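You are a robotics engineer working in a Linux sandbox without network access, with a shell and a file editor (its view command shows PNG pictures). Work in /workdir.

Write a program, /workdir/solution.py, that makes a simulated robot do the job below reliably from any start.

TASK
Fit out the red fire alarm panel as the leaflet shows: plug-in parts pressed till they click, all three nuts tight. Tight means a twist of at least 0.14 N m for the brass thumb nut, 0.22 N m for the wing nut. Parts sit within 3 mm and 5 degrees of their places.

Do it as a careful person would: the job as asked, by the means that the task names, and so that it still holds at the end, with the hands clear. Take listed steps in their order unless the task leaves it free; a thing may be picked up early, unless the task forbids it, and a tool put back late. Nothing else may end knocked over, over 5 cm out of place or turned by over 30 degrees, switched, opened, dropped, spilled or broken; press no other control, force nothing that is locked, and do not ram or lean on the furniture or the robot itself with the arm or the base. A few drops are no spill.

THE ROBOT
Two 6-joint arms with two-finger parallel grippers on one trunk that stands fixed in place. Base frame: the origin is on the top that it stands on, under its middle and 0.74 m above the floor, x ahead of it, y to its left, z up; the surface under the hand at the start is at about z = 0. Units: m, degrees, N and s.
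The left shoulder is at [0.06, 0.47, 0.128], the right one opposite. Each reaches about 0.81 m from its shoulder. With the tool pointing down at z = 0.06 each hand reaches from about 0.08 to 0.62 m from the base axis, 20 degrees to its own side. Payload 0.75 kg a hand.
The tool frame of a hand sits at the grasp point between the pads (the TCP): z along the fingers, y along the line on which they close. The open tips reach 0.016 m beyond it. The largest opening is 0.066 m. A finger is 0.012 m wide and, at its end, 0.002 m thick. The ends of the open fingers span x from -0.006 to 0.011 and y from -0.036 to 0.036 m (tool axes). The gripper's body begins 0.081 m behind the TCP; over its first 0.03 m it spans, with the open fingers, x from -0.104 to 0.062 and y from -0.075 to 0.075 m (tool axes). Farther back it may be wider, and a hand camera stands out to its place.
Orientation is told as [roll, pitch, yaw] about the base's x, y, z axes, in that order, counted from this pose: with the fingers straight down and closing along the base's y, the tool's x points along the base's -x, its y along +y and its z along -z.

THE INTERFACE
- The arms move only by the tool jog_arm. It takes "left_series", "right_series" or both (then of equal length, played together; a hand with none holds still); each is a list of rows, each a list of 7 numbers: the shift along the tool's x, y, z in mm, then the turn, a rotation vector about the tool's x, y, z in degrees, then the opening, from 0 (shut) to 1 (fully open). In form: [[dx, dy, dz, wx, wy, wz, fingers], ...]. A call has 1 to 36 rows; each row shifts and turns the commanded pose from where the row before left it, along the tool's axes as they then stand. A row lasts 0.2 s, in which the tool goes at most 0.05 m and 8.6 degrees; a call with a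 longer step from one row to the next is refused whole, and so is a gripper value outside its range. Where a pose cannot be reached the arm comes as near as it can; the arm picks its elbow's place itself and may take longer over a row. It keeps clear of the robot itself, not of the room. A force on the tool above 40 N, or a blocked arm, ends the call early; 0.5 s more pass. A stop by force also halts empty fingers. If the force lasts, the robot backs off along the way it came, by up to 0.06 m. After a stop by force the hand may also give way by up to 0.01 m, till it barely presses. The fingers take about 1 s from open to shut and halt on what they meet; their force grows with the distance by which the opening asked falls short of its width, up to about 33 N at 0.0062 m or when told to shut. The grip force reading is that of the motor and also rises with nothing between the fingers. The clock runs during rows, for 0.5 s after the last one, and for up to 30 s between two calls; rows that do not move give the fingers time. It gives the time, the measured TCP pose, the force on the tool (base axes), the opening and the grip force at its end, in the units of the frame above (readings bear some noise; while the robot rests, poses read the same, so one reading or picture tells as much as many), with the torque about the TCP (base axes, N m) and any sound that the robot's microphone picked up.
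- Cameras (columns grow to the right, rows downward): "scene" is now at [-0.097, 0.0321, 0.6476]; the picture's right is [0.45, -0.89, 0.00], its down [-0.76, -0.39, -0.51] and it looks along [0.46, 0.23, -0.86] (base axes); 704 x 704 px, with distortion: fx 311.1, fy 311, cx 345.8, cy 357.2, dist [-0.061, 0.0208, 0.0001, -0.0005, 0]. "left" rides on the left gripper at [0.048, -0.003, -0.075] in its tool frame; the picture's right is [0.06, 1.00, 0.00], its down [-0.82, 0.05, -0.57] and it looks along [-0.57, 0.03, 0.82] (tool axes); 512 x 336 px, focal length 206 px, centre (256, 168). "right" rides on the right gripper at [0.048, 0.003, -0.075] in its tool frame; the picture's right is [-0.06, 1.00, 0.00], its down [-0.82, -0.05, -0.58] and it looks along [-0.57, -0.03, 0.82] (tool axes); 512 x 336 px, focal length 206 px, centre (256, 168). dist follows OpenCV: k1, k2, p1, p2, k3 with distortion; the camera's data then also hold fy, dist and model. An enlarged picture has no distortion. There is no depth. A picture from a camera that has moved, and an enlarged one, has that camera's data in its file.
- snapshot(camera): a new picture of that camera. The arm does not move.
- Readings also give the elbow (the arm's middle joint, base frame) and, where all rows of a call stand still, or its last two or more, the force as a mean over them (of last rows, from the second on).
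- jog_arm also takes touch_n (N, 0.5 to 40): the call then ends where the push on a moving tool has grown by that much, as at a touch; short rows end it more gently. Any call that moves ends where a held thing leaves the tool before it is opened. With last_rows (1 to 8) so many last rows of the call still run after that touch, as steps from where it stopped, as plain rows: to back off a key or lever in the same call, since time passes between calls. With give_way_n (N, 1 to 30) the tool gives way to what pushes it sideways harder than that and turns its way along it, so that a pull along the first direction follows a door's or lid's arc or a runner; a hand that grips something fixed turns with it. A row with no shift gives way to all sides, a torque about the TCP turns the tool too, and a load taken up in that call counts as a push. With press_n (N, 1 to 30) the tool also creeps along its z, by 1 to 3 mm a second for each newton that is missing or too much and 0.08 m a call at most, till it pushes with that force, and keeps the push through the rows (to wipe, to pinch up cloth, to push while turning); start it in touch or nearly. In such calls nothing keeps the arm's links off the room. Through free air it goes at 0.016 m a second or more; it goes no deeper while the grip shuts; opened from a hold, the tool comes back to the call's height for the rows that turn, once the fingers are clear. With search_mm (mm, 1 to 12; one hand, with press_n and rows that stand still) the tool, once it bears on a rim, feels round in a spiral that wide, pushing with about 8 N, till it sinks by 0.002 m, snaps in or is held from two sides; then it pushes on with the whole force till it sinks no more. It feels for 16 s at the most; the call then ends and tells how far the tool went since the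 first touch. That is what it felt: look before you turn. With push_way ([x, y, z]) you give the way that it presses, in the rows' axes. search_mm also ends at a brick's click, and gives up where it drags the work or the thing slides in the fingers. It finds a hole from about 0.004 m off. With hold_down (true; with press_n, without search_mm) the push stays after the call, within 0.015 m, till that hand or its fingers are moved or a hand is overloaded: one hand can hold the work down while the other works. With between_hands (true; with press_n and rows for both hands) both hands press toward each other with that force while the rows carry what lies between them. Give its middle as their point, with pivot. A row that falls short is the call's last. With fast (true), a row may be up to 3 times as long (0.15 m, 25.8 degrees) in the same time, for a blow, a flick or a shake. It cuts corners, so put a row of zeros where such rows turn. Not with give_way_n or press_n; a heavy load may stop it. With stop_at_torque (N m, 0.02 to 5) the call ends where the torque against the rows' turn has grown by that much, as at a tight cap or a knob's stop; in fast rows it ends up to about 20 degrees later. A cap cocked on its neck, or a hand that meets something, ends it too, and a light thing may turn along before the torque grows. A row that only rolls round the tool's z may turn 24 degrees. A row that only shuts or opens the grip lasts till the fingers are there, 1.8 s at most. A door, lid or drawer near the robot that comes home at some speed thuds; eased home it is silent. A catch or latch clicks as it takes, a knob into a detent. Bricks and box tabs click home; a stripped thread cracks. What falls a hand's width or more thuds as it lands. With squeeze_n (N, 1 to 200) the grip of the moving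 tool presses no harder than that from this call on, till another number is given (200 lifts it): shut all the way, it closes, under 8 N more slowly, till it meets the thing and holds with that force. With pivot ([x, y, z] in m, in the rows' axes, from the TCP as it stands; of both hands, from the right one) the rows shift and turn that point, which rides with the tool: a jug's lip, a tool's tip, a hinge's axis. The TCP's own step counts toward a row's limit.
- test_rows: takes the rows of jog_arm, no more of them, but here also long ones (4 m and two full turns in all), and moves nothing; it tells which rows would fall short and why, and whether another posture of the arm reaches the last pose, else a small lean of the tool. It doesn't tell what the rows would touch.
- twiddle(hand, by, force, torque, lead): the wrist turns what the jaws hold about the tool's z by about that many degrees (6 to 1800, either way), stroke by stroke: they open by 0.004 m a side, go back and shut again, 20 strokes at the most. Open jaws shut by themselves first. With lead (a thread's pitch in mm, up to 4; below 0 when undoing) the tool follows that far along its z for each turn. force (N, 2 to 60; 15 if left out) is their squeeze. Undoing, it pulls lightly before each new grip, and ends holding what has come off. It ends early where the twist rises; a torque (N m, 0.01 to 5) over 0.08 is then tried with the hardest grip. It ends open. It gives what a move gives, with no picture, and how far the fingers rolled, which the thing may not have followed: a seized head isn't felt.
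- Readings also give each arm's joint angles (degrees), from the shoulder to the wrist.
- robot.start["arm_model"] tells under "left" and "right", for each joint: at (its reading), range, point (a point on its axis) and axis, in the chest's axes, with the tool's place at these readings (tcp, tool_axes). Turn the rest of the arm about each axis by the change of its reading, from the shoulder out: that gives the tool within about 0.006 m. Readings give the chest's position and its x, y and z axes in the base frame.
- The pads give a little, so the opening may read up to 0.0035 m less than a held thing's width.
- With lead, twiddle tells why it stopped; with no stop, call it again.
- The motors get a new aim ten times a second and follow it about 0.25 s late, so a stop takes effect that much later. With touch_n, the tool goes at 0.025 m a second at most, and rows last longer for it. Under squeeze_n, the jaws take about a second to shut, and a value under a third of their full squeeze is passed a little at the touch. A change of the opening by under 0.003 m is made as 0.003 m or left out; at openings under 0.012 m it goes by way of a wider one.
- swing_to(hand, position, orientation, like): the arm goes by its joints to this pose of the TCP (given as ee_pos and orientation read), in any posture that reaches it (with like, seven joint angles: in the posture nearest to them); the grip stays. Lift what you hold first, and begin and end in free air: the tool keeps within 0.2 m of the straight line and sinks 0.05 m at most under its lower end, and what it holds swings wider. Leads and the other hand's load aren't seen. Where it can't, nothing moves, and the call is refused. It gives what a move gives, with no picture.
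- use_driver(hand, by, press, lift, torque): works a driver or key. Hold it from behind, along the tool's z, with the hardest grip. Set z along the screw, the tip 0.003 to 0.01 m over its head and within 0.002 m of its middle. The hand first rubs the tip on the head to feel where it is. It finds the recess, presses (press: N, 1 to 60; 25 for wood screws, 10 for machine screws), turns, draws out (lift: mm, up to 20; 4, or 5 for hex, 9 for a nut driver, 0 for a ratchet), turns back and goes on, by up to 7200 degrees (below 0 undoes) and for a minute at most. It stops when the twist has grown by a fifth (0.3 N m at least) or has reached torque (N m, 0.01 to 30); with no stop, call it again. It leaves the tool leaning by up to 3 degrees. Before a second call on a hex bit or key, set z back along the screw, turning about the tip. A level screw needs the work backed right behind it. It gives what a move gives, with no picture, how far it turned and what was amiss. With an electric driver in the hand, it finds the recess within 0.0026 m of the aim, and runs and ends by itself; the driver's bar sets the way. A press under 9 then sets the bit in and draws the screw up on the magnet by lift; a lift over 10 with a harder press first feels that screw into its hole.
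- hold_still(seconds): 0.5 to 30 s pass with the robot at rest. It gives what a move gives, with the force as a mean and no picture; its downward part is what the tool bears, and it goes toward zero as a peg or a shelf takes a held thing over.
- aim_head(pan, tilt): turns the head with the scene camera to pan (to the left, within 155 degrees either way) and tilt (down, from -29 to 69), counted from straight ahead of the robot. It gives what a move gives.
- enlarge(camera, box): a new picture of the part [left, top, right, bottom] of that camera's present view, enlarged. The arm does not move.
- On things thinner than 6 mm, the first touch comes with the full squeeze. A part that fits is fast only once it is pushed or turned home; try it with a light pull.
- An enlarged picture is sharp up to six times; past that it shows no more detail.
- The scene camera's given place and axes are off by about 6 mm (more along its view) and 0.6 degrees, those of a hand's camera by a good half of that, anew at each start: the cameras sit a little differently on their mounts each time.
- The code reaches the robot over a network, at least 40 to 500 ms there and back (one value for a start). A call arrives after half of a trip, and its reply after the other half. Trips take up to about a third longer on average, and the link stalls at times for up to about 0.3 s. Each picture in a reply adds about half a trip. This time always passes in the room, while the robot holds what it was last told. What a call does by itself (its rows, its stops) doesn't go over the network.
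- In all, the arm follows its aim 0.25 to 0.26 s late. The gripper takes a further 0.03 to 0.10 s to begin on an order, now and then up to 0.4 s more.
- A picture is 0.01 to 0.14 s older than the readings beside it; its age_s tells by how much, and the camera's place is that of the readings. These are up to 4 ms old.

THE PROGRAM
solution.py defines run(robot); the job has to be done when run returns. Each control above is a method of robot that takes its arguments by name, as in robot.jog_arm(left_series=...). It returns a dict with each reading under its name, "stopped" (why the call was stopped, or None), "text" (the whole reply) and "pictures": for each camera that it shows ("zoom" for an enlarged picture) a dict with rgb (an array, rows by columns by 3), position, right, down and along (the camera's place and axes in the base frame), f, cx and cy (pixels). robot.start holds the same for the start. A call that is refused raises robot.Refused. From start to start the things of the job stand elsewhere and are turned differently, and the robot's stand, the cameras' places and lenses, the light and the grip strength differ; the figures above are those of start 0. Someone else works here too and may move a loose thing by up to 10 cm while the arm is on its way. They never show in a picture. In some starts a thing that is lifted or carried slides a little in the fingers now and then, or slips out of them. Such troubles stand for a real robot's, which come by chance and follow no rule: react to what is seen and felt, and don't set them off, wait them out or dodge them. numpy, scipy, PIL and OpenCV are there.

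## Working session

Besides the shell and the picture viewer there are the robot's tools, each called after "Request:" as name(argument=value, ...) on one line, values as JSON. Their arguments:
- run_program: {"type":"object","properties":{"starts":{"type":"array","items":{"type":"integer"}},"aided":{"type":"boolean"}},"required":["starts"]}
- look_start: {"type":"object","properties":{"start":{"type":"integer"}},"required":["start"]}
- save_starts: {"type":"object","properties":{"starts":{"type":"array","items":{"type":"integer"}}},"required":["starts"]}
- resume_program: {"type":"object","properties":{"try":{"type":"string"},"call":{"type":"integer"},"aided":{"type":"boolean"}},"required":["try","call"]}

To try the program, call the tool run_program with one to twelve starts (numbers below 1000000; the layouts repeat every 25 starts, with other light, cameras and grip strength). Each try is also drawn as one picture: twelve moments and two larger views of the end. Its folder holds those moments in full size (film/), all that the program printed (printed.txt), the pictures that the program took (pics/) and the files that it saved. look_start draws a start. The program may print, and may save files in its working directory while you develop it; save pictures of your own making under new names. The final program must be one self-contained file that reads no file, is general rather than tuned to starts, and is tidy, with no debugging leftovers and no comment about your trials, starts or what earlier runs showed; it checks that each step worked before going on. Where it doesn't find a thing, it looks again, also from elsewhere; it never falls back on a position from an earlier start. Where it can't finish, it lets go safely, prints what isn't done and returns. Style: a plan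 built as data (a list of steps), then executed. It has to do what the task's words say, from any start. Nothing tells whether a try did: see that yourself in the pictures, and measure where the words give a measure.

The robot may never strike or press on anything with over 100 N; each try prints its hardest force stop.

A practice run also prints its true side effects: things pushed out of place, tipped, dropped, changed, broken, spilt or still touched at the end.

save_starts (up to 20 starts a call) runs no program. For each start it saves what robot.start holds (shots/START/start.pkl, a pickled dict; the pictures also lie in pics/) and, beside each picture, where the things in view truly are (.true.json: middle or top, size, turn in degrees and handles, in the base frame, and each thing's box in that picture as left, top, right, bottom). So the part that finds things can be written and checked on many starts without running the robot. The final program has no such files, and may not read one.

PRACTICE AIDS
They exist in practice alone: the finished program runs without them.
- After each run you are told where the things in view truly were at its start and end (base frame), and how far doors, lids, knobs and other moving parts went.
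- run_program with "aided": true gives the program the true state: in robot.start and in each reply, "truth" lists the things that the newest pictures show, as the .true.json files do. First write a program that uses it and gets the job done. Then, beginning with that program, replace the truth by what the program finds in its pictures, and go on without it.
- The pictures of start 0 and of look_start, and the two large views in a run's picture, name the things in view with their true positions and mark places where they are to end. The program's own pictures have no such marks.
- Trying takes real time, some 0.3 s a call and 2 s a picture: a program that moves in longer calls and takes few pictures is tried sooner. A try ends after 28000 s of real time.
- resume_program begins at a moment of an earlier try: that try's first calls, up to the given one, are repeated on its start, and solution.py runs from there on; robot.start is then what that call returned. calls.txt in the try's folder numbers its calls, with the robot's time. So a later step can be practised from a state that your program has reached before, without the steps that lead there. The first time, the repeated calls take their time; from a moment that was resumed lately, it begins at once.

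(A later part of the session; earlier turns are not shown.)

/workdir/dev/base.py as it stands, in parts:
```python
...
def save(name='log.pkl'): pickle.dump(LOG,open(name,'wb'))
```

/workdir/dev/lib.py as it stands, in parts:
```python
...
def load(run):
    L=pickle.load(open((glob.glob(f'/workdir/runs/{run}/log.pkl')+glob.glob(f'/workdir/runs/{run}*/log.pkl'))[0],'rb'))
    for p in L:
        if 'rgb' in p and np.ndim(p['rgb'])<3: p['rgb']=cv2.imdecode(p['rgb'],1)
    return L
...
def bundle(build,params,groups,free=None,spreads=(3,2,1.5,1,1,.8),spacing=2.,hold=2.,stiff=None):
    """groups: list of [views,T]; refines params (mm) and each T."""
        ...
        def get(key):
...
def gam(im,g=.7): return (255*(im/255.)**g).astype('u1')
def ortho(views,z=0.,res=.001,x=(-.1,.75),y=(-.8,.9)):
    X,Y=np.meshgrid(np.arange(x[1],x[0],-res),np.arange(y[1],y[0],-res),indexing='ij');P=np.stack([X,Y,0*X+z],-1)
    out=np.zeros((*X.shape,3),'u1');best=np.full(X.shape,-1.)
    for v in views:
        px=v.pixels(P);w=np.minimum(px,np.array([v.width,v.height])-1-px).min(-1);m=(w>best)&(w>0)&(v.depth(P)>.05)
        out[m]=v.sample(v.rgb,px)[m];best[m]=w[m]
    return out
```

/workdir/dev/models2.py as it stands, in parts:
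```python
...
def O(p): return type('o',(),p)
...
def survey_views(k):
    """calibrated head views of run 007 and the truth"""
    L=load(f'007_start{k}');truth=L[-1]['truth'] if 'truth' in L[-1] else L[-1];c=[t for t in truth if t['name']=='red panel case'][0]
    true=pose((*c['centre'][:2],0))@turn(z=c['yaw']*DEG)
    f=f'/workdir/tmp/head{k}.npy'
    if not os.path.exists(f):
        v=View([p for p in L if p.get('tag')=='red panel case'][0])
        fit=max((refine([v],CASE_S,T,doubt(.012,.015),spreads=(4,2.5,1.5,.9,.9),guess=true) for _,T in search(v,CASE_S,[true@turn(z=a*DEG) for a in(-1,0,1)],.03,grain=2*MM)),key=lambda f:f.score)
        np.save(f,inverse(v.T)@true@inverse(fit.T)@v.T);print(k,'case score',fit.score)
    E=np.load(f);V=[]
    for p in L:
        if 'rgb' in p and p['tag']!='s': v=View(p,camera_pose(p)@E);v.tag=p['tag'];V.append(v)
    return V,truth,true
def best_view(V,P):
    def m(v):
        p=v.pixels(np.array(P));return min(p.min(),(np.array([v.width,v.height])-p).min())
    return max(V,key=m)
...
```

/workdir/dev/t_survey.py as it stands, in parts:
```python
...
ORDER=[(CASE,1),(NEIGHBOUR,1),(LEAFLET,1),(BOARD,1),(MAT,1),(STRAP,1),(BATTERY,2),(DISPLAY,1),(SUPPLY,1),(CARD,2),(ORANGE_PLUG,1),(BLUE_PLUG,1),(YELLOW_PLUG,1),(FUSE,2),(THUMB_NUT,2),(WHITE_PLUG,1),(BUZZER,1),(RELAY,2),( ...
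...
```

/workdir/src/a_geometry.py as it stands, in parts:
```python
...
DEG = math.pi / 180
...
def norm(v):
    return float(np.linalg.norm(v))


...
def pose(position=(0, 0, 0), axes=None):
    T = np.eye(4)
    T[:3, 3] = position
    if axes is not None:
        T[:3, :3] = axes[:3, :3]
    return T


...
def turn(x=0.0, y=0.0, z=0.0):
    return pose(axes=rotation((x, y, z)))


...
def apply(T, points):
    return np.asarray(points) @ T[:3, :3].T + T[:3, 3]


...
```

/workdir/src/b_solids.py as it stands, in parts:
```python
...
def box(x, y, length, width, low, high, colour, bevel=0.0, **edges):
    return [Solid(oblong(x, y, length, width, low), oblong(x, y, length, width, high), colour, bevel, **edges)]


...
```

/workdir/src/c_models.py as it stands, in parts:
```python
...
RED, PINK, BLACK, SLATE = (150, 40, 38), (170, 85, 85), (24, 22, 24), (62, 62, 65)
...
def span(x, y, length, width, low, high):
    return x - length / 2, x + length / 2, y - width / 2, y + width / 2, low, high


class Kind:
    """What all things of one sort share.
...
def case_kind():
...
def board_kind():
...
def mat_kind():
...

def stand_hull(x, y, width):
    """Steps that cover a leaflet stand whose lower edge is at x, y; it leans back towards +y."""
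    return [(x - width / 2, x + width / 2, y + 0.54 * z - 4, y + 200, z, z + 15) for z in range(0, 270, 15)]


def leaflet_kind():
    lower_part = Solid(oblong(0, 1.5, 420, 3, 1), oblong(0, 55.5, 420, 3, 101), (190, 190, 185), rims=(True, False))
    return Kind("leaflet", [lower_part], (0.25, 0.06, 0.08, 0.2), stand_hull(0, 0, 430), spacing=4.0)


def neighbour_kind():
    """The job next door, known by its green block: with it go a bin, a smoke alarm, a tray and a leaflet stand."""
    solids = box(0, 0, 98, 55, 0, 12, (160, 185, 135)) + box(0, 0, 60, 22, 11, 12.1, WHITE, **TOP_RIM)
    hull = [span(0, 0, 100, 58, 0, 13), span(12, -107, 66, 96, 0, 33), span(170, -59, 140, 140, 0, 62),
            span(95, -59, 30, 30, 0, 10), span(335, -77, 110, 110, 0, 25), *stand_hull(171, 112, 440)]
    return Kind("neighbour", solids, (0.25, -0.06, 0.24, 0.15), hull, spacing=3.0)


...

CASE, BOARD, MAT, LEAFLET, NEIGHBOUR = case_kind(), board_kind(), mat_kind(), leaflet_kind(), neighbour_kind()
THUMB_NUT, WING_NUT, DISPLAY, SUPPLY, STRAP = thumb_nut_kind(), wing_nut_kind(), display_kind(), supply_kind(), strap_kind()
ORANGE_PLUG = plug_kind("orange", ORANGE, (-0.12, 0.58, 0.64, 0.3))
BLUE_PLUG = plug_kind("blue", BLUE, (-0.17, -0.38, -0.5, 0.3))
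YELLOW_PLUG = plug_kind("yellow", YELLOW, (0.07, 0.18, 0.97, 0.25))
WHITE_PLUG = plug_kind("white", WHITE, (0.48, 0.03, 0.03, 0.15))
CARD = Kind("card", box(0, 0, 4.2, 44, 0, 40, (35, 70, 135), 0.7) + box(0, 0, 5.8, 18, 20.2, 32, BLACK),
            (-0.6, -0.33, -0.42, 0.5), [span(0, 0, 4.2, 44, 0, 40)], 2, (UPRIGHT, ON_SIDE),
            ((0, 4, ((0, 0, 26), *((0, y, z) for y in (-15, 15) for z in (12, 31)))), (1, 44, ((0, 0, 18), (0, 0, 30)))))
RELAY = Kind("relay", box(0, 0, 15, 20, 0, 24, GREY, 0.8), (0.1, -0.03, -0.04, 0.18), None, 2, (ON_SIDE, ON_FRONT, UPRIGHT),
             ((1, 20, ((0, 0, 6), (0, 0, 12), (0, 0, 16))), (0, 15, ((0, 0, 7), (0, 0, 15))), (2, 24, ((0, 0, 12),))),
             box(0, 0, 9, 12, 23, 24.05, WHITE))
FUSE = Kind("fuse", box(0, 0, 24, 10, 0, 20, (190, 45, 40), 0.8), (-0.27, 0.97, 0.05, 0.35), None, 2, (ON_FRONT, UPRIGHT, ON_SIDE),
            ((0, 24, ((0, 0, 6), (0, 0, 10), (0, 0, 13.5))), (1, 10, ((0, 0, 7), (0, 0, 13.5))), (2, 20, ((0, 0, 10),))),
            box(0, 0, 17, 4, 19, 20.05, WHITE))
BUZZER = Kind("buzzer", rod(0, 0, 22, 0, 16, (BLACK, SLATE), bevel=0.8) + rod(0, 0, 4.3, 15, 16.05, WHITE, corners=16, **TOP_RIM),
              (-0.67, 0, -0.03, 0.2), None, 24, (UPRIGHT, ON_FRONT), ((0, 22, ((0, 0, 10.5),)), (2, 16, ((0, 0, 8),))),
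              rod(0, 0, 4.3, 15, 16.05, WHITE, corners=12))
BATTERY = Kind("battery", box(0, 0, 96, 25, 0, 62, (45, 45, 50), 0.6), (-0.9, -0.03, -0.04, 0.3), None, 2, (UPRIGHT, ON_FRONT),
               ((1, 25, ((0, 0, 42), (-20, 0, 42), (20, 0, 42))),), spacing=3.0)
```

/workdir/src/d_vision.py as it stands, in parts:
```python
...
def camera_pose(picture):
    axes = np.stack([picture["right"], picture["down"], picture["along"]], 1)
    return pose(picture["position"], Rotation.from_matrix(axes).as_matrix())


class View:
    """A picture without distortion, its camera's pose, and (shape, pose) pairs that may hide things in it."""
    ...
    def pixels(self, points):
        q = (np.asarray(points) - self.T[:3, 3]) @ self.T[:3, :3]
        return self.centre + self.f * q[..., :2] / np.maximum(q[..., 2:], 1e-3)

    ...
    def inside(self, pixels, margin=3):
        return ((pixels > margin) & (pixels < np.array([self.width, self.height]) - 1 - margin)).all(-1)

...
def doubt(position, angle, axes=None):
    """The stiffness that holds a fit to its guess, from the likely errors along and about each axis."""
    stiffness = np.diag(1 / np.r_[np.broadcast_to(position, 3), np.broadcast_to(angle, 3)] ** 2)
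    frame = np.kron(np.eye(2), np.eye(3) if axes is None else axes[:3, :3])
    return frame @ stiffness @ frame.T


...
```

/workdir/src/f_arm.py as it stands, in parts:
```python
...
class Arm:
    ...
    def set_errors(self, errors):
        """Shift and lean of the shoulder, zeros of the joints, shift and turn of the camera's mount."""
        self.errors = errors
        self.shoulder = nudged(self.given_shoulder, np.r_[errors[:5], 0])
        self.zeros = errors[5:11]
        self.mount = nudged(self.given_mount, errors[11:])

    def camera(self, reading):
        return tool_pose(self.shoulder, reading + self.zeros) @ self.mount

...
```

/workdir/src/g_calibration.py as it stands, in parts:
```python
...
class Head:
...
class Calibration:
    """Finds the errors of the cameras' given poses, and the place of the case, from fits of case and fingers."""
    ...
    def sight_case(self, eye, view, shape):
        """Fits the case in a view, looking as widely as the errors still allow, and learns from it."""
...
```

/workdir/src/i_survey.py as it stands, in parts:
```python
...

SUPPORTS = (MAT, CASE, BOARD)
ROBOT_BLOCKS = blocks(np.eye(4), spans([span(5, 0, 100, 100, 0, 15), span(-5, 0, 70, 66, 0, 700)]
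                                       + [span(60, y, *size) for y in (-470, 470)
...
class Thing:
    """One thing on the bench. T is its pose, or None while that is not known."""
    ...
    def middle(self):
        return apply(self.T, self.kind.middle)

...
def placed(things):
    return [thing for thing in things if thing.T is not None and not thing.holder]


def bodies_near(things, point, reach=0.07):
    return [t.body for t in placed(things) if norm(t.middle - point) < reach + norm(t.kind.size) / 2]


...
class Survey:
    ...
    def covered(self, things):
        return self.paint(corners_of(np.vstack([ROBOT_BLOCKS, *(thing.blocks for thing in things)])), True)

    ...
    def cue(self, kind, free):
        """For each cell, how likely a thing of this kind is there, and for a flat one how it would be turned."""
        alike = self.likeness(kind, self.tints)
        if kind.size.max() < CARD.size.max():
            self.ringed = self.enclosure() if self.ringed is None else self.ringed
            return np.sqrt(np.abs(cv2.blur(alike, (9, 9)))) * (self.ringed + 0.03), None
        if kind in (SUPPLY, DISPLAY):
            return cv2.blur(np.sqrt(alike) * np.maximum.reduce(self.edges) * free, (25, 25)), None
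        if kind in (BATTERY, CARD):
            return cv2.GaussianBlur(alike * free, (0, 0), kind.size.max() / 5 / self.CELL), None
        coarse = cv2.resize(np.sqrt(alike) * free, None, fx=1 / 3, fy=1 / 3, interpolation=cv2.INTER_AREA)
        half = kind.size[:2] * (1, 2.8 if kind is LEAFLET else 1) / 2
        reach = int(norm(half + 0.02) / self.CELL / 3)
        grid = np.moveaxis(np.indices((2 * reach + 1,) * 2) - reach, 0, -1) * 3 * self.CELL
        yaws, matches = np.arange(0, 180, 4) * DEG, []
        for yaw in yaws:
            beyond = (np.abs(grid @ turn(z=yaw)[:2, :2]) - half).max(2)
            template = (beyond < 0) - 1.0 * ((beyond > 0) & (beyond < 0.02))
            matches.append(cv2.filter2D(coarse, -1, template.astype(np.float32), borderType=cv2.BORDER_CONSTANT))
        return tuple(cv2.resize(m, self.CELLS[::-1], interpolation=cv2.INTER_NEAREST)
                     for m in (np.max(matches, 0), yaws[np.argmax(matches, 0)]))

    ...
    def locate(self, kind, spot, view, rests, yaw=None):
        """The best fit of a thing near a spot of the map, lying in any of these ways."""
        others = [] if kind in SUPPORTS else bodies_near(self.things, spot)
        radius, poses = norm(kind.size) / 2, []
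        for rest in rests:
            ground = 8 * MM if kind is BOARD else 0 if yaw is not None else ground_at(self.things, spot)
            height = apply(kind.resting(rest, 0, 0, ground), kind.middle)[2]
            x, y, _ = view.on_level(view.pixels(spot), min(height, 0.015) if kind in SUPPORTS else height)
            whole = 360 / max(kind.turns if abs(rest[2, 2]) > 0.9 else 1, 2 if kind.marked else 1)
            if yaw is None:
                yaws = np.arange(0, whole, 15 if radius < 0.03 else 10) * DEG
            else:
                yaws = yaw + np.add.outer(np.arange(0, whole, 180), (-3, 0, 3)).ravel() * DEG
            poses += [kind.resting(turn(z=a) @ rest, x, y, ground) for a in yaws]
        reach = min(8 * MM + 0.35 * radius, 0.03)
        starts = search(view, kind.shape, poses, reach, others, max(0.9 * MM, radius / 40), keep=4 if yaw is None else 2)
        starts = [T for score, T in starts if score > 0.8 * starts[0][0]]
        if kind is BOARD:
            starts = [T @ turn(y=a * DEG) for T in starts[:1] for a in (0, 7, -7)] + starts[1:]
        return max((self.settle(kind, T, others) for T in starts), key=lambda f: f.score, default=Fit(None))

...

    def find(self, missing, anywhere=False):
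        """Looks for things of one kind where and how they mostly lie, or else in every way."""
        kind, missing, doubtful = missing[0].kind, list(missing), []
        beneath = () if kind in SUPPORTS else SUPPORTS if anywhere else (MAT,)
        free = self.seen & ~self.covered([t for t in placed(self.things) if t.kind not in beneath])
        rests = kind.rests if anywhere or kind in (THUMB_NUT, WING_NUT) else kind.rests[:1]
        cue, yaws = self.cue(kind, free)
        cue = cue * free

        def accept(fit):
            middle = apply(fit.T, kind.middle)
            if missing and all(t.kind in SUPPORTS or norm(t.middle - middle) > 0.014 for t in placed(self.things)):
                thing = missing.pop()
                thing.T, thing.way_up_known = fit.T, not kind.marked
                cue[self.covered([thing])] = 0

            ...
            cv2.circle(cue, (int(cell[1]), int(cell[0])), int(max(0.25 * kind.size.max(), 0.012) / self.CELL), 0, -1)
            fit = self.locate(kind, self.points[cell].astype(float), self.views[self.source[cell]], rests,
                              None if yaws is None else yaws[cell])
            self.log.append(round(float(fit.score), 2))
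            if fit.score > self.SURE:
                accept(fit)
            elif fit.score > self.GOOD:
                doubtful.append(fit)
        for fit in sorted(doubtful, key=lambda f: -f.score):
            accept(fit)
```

```bash
cd /workdir; ls runs/013_start6 runs/013_start6/film; python3 - <<'E'
exec(open('/workdir/dev/models2.py').read())
V,truth,case=survey_views(0)
for v in V[:10]: print(v.tag,v.T[:3,3])
E
```

```text
runs/013_start6:
calls.txt
film
film.png
log.pkl
pics
printed.txt
solution.py

runs/013_start6/film:
00_0s.png
01_15s.png
02_36s.png
03_66s.png
04_87s.png
05_106s.png
06_127s.png
07_150s.png
08_181s.png
09_236s.png
10_289s.png
11_329s.png
tile [-0.099  0.052  0.657]
tile [-0.099  0.052  0.657]
tile [-0.099  0.052  0.657]
tile [-0.099  0.052  0.657]
red panel case [-0.099  0.052  0.657]
main circuit board [-0.099  0.052  0.657]
standby battery [-0.099  0.052  0.657]
standby battery [-0.099  0.052  0.657]
power supply [-0.099  0.052  0.657]
yellow battery strap [-0.099  0.052  0.657]
```

View /workdir/runs/013_start6/film/03_66s.png

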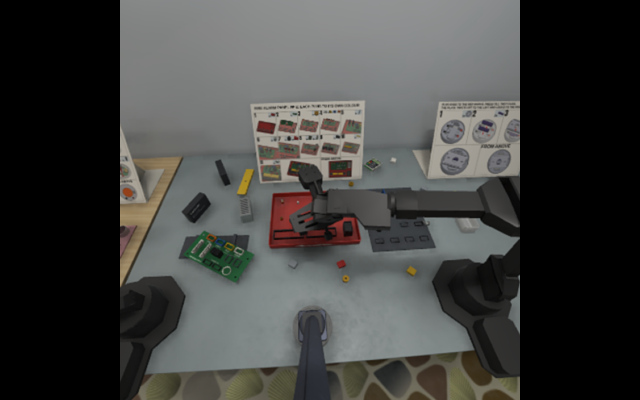

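```bash
cd /workdir; sed -i 's/span(-5, 0, 70, 66, 0, 700)/span(-20, 0, 100, 66, 0, 250)/' src/i_survey.py; python3 dev/t_survey.py 0 1 2
```

```text
0 init 0.9 | neighbour [8.0] [0.49, 0.3, 0.34, 0.3, 0.33] 0.4s L[0.546 0.289] -92 | battery!! [288.0, 243.0] [0.42, 0.34, 0.38, 0.37, 0.37, 0.43] 0.6s | display!! [673.0] [0.32, 0.33, 0.33, 0.34, 0.33] 1.4s | power supply!! [9000] [0.08, 0.27, 0.21, 0.21, 0.16] 0.9s | card!! [9000, 9000] [0.26, 0.27, 0.02, 0.26, 0.25, 0.27] 0.7s | buzzer [8.0] [0.27, 0.23, 0.14, 0.85] 0.1s  total 8.7
1 init 1.0 L[ 0.539 -0.032] -90 | leaflet [0] [0.48, 0.16, 0.32, 0.44, 0.19] 0.6s | circuit board [5.0] [0.42, 0.32, 0.23, 0.18, 0.16] 4.6s | mat!! [9000] [0.12, 0.23, 0.18, 0.12, 0.26] 1.2s | display!! [692.0] [0.22, 0.22, 0.42, 0.2, 0.24] 1.7s | power supply!! [9000] [0.25, 0.2, 0.26, 0.22, 0.23] 0.9s | card!! [9000, 9000] [0.21, 0.25, 0.18, 0.21, 0.2, 0.26] 0.5s | orange plug!! [9000] [0.18, 0.29, 0.19, 0.01, 0.11] 0.4s | thumb nut!! [277.0, 928.0] [0.5, 0.39, 0.12, 0.51, 0.41, 0.16] 0.6s | white plug!! [1075.0] [0.38, 0.4, 0.26, 0.44, 0.3] 0.3s | relay!! [449.0, 3.0] [0.3, 0.7, 0.31, 0.53] 0.3s | wing nut [6.0] [0.5, 0.33, 0.64] 1.2s  total 15.1
2 init 0.7 | case [1.0] [0.51, 0.2, 0.27, 0.3, 0.08] 2.0s | neighbour [8.0] [0.52, 0.37, 0.3, 0.11, 0.37] 0.4s L[0.548 0.101] -88 | leaflet [0] [0.42, 0.33, 0.27, 0.28, 0.09] 0.5s | display!! [578.0] [0.27, 0.29, 0.27, 0.32, 0.33] 1.9s | power supply!! [539.0] [0.29, 0.22, 0.16, 0.16, 0.35] 1.1s | card!! [9000.0, 2.0] [0.23, 0.64, 0.24, 0.2, 0.02, 0.23] 0.8s | blue plug [2.0] [0.48, 0.49, 0.17, 0.48, 0.49] 0.4s | wing nut [4.0] [0.4, 0.61] 1.1s  total 11.8
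```

```bash
cd /workdir; cat > dev/t1.py <<'E'
exec(open('/workdir/dev/t_survey.py').read().split('out={}')[0])
ims=[]
for a in sys.argv[1:]:
    k,name=a.split(':');k=int(k)
    V,truth,case=survey_views(k);V=[v for v in V if v.tag=='tile'];things=[Thing(kd) for kd,n in ORDER for _ in range(n)]
    S=Survey(V,things)
    for kd,n in ORDER:
        if kd.name.startswith(name): break
        S.find([th for th in things if th.kind is kd])
    free=S.seen&~S.covered([t for t in placed(things) if t.kind not in (MAT,)])
    cue,_=S.cue(kd,free);cue=cue*free
    im=gam(ortho(V,.01,.0015,(-.02,.7135),(-.64,.8585)))[:489,:999].astype(float)
    im[~free[::-1,::-1]]*=.55
    c=(np.clip(cue/cue.max(),0,1))[::-1,::-1,None]**2
    im=im*(1-.8*c)+.8*c*np.array([255,0,255]);ims.append(im.astype('u1'))
cv2.imwrite('tmp/a.jpg',np.vstack(ims)[...,::-1])
E
python3 dev/t1.py 0:battery 1:mat 2:power
```

```text
(no output)
```

View /workdir/tmp/a.jpg

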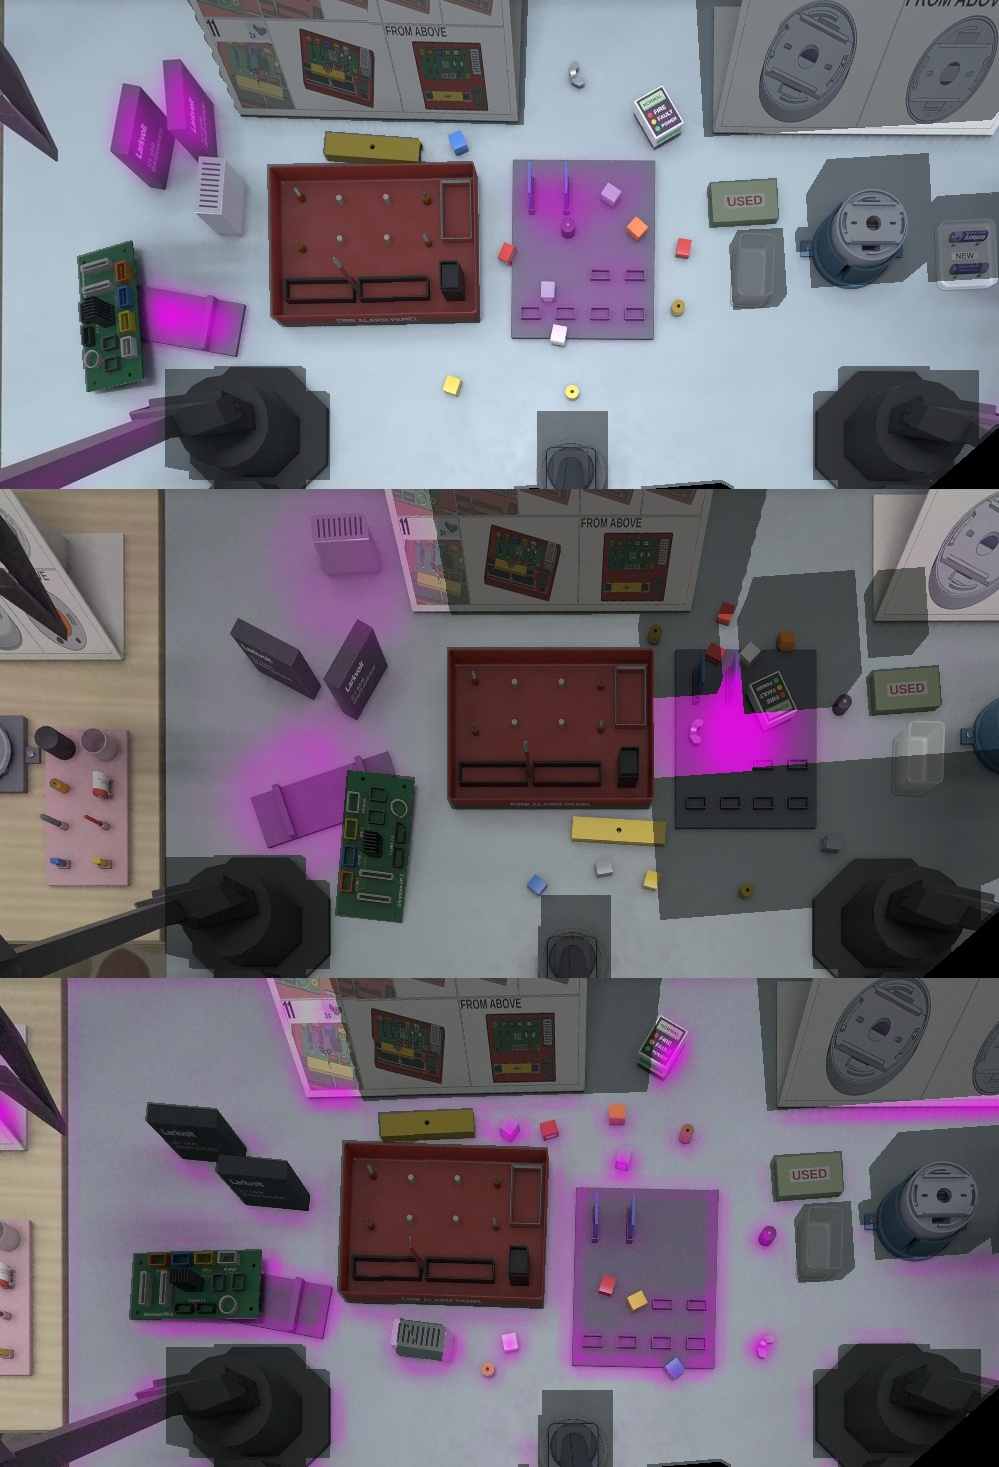

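```bash
cd /workdir; cat > dev/t1.py <<'E'
exec(open('/workdir/dev/models2.py').read())
ims=[]
for k in range(12):
    V,truth,case=survey_views(k);V=[v for v in V if v.tag=='tile']
    y=case[1,3]+.3
    ims.append(gam(ortho(V,.004,.001,(.08,.38),(y-.16,y+.16)))[:300,:320])
    if k==0: print(sorted({t['name'] for t in truth}))
cv2.imwrite('tmp/a.jpg',np.vstack([np.hstack(ims[i:i+4]) for i in(0,4,8)])[...,::-1])
E
python3 dev/t1.py; python3 - <<'E'
import json,glob
for k in range(12):
    for f in sorted(glob.glob(f'/workdir/shots/{k}/pics/*.true.json')):
        t=json.load(open(f)); t=t if isinstance(t,list) else t.get('things',t)
        for x in t:
            if 'rest' in x['name'] or 'leaflet' in x['name'] or 'mat' in x['name']: print(k,x)
E
```

```text
['blue terminal plug', 'blue zone card', 'grey relay', 'main circuit board', 'orange terminal plug', 'power supply', 'red fuse carrier', 'red panel case', 'standby battery', 'white terminal plug', 'yellow battery strap', 'yellow terminal plug']
```

View /workdir/tmp/a.jpg

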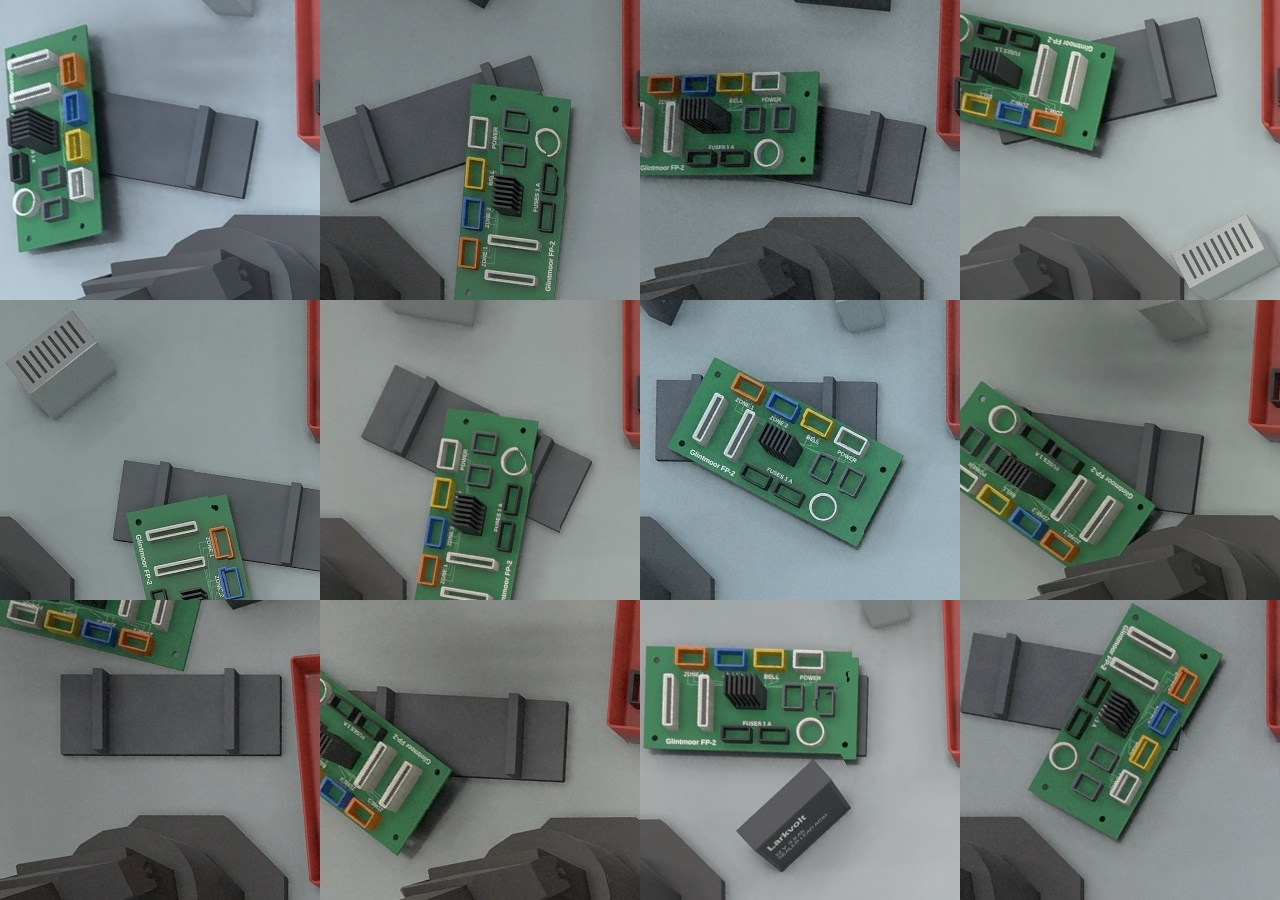

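```bash
cd /workdir; python3 - <<'E'
import re
p='dev/models2.py';s=open(p).read()
a=s.index("    f=f'/workdir/tmp/head{k}.npy'");b=s.index("def best_view")
s=s[:a]+'''    f=f'/workdir/tmp/headerr{k}.npy';H=Head(O(dict(start={'pictures':{'scene':None}})));V=[]
    for p in L:
        if 'rgb' in p and p['tag']!='s': v=View(p);v.reading=camera_pose(p);v.tag=p['tag'];V.append(v)
    if not os.path.exists(f):
        C=Calibration([H],true);C.prior[:3]=1/np.array([.0005,.0005,.002])**2;C.covariance=np.diag(1/C.prior)
        for v in sorted([v for v in V if v.tag=='tile'],key=lambda v:norm(v.pixels(true[:3,3])-v.centre)):
            if v.inside(v.pixels(apply(true,CASE.shape.points))).mean()>.3: fit=C.sight_case(H,v,CASE.shape);C.case=true;print(round(fit.score,2),end=' ')
        np.save(f,H.errors);print(k,H.errors*np.r_[[1000]*3,[1/DEG]*3])
    H.set_errors(np.load(f))
    for v in V: v.T=H.camera(v.reading)
    return V,truth,true
'''+s[b:]
open(p,'w').write(s)
E
cat > dev/t1.py <<'E'
exec(open('/workdir/dev/models2.py').read())
for k in range(12): survey_views(k)
V,truth,case=survey_views(8);V=[v for v in V if v.tag=='tile']
P=np.array([.38-.115,case[1,3]+.46-.171,0]);v=best_view(V,P)
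def build(p): return box(0,0,p['l'],p['w'],0,p['t'],SLATE)+sum((box(s*p['x'],0,p['r'],p['w']-.5,p['t'],p['h'],SLATE) for s in(-1,1)),[])
g=[[[v],pose(P)@turn(z=90*DEG)]]
bundle(build,dict(l=220,w=80,t=4,x=65,r=10,h=14),g,stiff=doubt((.01,.01,.0003),(.002,.002,.1)))
S=Survey(V,[]);c=np.rint((P[:2]-S.CORNER)/S.CELL).astype(int);print(S.tints[c[0]-9:c[0]+9,c[1]-9:c[1]+9].mean((0,1)))
E
python3 dev/t1.py
```

```text
0.57 0.6 0.59 0.7 0.69 0 [ 8.391  1.552 -1.16   0.185  0.206 -0.012]
0.71 0.72 0.67 0.69 1 [ -1.333   4.294 -10.565   0.319   0.238   0.379]
0.69 0.54 0.64 0.7 0.67 2 [-2.313  0.619  6.04  -0.134 -0.133  0.182]
0.74 0.7 0.72 0.7 0.68 3 [-2.7    9.391  0.458 -0.026 -0.001  0.793]
0.73 0.73 0.72 0.73 0.74 4 [ 3.202  5.698  1.966 -0.862  0.002  0.096]
0.72 0.72 0.68 0.69 0.72 5 [ 3.683  4.588  5.055  0.458  0.465 -0.013]
0.73 0.73 0.7 0.72 0.71 6 [ 3.602  1.451 -5.014 -0.024  0.032  0.042]
0.64 0.61 0.64 0.73 0.69 7 [ 3.178  2.776 -0.373  0.178  0.426  0.407]
0.85 0.8 0.74 8 [-0.236  4.384  3.53   0.209  0.216 -0.092]
0.64 0.61 0.64 0.72 0.7 9 [-1.249  1.75   1.404 -0.151  0.202  0.265]
0.73 0.74 0.69 0.69 0.72 10 [ 2.57   6.911 -2.111  0.448  0.506 -0.329]
0.72 0.74 0.7 0.7 11 [ 0.526 -4.969  4.044  0.477  0.163 -0.102]
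l=219.44(0.41) w=79.60(0.21) t=4.67(0.27) x=64.98(0.14) r=9.43(0.33) h=14.25(0.36)
[-0.535 -0.024 -0.041]
```

```bash
cd /workdir; python3 - <<'E'
p='src/c_models.py';s=open(p).read()
s=s.replace('''def stand_hull(''','''def rest_kind():
    sizes = ((0, 0, 220, 80, 0, 4), (-65, 0, 10, 79.6, 4, 14), (65, 0, 10, 79.6, 4, 14))
    return Kind("board rest", [box(*size, SLATE)[0] for size in sizes], (-0.55, -0.03, -0.04, 0.15),
                [span(*size) for size in sizes], 2, spacing=3.0)


def stand_hull(''')
s=s.replace("CASE, BOARD, MAT, LEAFLET, NEIGHBOUR = case_kind(), board_kind(), mat_kind(), leaflet_kind(), neighbour_kind()","CASE, BOARD, MAT, REST, LEAFLET, NEIGHBOUR = case_kind(), board_kind(), mat_kind(), rest_kind(), leaflet_kind(), neighbour_kind()")
open(p,'w').write(s)
p='src/i_survey.py';s=open(p).read()
s=s.replace("SUPPORTS = (MAT, CASE, BOARD)","SUPPORTS = (MAT, REST, CASE, BOARD)")
s=s.replace('''        if kind in (SUPPLY, DISPLAY):
            return cv2.blur(np.sqrt(alike) * np.maximum.reduce(self.edges) * free, (25, 25)), None''','''        texture = np.maximum.reduce(self.edges)
        if kind in (SUPPLY, DISPLAY):
            return cv2.blur(np.sqrt(alike) * texture * free, (25, 25)), None''')
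s=s.replace("cv2.resize(np.sqrt(alike) * free, None,","cv2.resize((texture if kind is LEAFLET else np.sqrt(alike)) * free, None,")
s=s.replace("yaws, matches = np.arange(0, 180, 4) * DEG, []","yaws, matches = (np.arange(-98, -81, 4) if kind in (LEAFLET, NEIGHBOUR) else np.arange(0, 180, 4)) * DEG, []")
s=s.replace("2 if kind.marked else 1)","2 if kind.marked or kind in (LEAFLET, NEIGHBOUR) else 1)")
s=s.replace("others = [] if kind in SUPPORTS else bodies_near(self.things, spot)","others = [] if kind is CASE else bodies_near(self.things, spot)")
s=s.replace('''        for fit in sorted(doubtful, key=lambda f: -f.score):
            accept(fit)''','''        for fit in sorted(doubtful, key=lambda f: -f.score) if lenient else ():
            accept(fit)''').replace("def find(self, missing, anywhere=False):","def find(self, missing, lenient=False, anywhere=False):")
open(p,'w').write(s)
E
cat > dev/t_survey.py <<'E'
exec(open('/workdir/dev/models2.py').read())
extra=pickle.load(open('/workdir/dev/extra.pkl','rb'))
ORDER=[(CASE,1),(NEIGHBOUR,1),(LEAFLET,1),(BOARD,1),(MAT,1),(REST,1),(STRAP,1),(BATTERY,2),(SUPPLY,1),(DISPLAY,1),(CARD,2),(ORANGE_PLUG,1),(BLUE_PLUG,1),(YELLOW_PLUG,1),(FUSE,2),(THUMB_NUT,2),(WHITE_PLUG,1),(BUZZER,1),(RELAY,2),(WING_NUT,1)]
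NAME={'case':'red panel case','circuit board':'main circuit board','battery':'standby battery','strap':'yellow battery strap','card':'blue zone card','relay':'grey relay','fuse':'red fuse carrier','neighbour':'used'}
def overlay(V,things,S):
    im=gam(ortho(V,.01,.0015,(-.02,.7135),(-.64,.8585)))[:489,:999].copy()
    m=S.covered(placed(things))[::-1,::-1].astype('u1');im[m!=cv2.erode(m,np.ones((3,3)))]=(255,0,255)
    for t in placed(things):
        c=(np.array(S.CELLS)-1-(t.middle[:2]-S.CORNER)/S.CELL).astype(int);cv2.putText(im,t.kind.name[:5],(int(c[1])+6,int(c[0])+14),0,.4,(255,255,0))
    return im
out={}
ims=[]
for k in map(int,sys.argv[1:]):
    V,truth,case=survey_views(k);V=[v for v in V if v.tag=='tile'];things=[Thing(kd) for kd,n in ORDER for _ in range(n)]
    t0=time.time();S=Survey(V,things);s=f'{k} ';logs={}
    for lenient in(0,1):
      for kd,n in ORDER:
        t=time.time();m=[th for th in things if th.kind is kd and th.T is None]
        if m: S.find(m,lenient or kd in(CASE,NEIGHBOUR,LEAFLET,BOARD));logs[kd]=logs.get(kd,'')+' '.join(f'{x*100:.0f}' for x in S.log)+(f' {time.time()-t:.0f}s' if time.time()-t>2 else '')+';'
    for kd,n in ORDER:
        nm=NAME.get(kd.name,kd.name.replace(' plug',' terminal plug'))
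        ref=[np.array(x['centre']) for x in truth if x['name']==nm] or extra[k].get(nm,[]);tol=.006 if any(x['name']==nm for x in truth) else .022
        err=[min([norm((th.middle-r)[:2]) for r in ref] or [0]) if th.T is not None else 9 for th in things if th.kind is kd]
        if max(err)>tol or logs[kd].count(';')>1 or logs[kd].count(' ')>n+2: s+=f'| {kd.name}{"!!"+str(np.round(np.array(err)*1000).astype(int).tolist()) if max(err)>tol else ""} {logs[kd]} '
    print(s,f'total {time.time()-t0:.1f}');out[k]=[(th.kind.name,th.T) for th in things]
    pickle.dump(out[k],open(f'/workdir/tmp/found{k}.pkl','wb'));cv2.imwrite(f'/workdir/tmp/map{k}.jpg',overlay(V,things,S)[...,::-1])
E
cat > dev/maps.py <<'E'
import sys,cv2,numpy as np
cv2.imwrite('/workdir/tmp/a.jpg',np.vstack([cv2.imread(f'/workdir/tmp/map{k}.jpg')[:460] for k in sys.argv[1:]]))
E
python3 dev/t_survey.py 0 1 2 > tmp/o1 & python3 dev/t_survey.py 3 4 5; wait; cat tmp/o1
```

```text
3 | board rest 42 44 9 7 2;42 44 9 7 15; | display!![9000] 31 31 29 31 23;31 31 29 31 23;  total 12.0
4 | display!![9000] 28 21 28 20 20;28 21 28 20 20; | card 65 41 34 71 33 76;  total 10.3
5 | board rest!![9000] 14 19 19 26 12;21 19 26 21 8; | display!![9000] 20 26 20 21 24;20 26 20 21 24; | card 57 50 58 50 57 51;74; | thumb nut!![914, 4] 61 53; | buzzer!![310] 30 40 42 51 40;30 40 42 52; | wing nut!![266] 49 49 56;  total 13.9
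0 | neighbour 49 49 49 14 15; | leaflet 44 13 45 15 35; | card 28 27 28 25 27 25;57 59; | wing nut 42 52 39 13 39 2s;42 52 39 13 39 3s;  total 12.3
1 | circuit board 49 29 29 20 13 5s; | mat 45 24 46 11 12;46 24 48 11 12; | display!![9000] 21 22 21 24 24;21 22 21 24 24; | card!![7, 4] 58 59; | fuse!![2, 6] 84 81; | wing nut!![1003] 43 49 44 43 42 2s;43 49 32 35 36 3s;  total 21.2
2 | neighbour 51 12 51 51 12; | display 26 24 30 32 81; | card!![9000, 2] 21 64 19 2 23 23;21 19 2 23 23; | blue plug 48 47 48 17 48;48 47 48 17 48;  total 10.4
```

```bash
cd /workdir; python3 dev/maps.py 1 3 5
```

```text
(no output)
```

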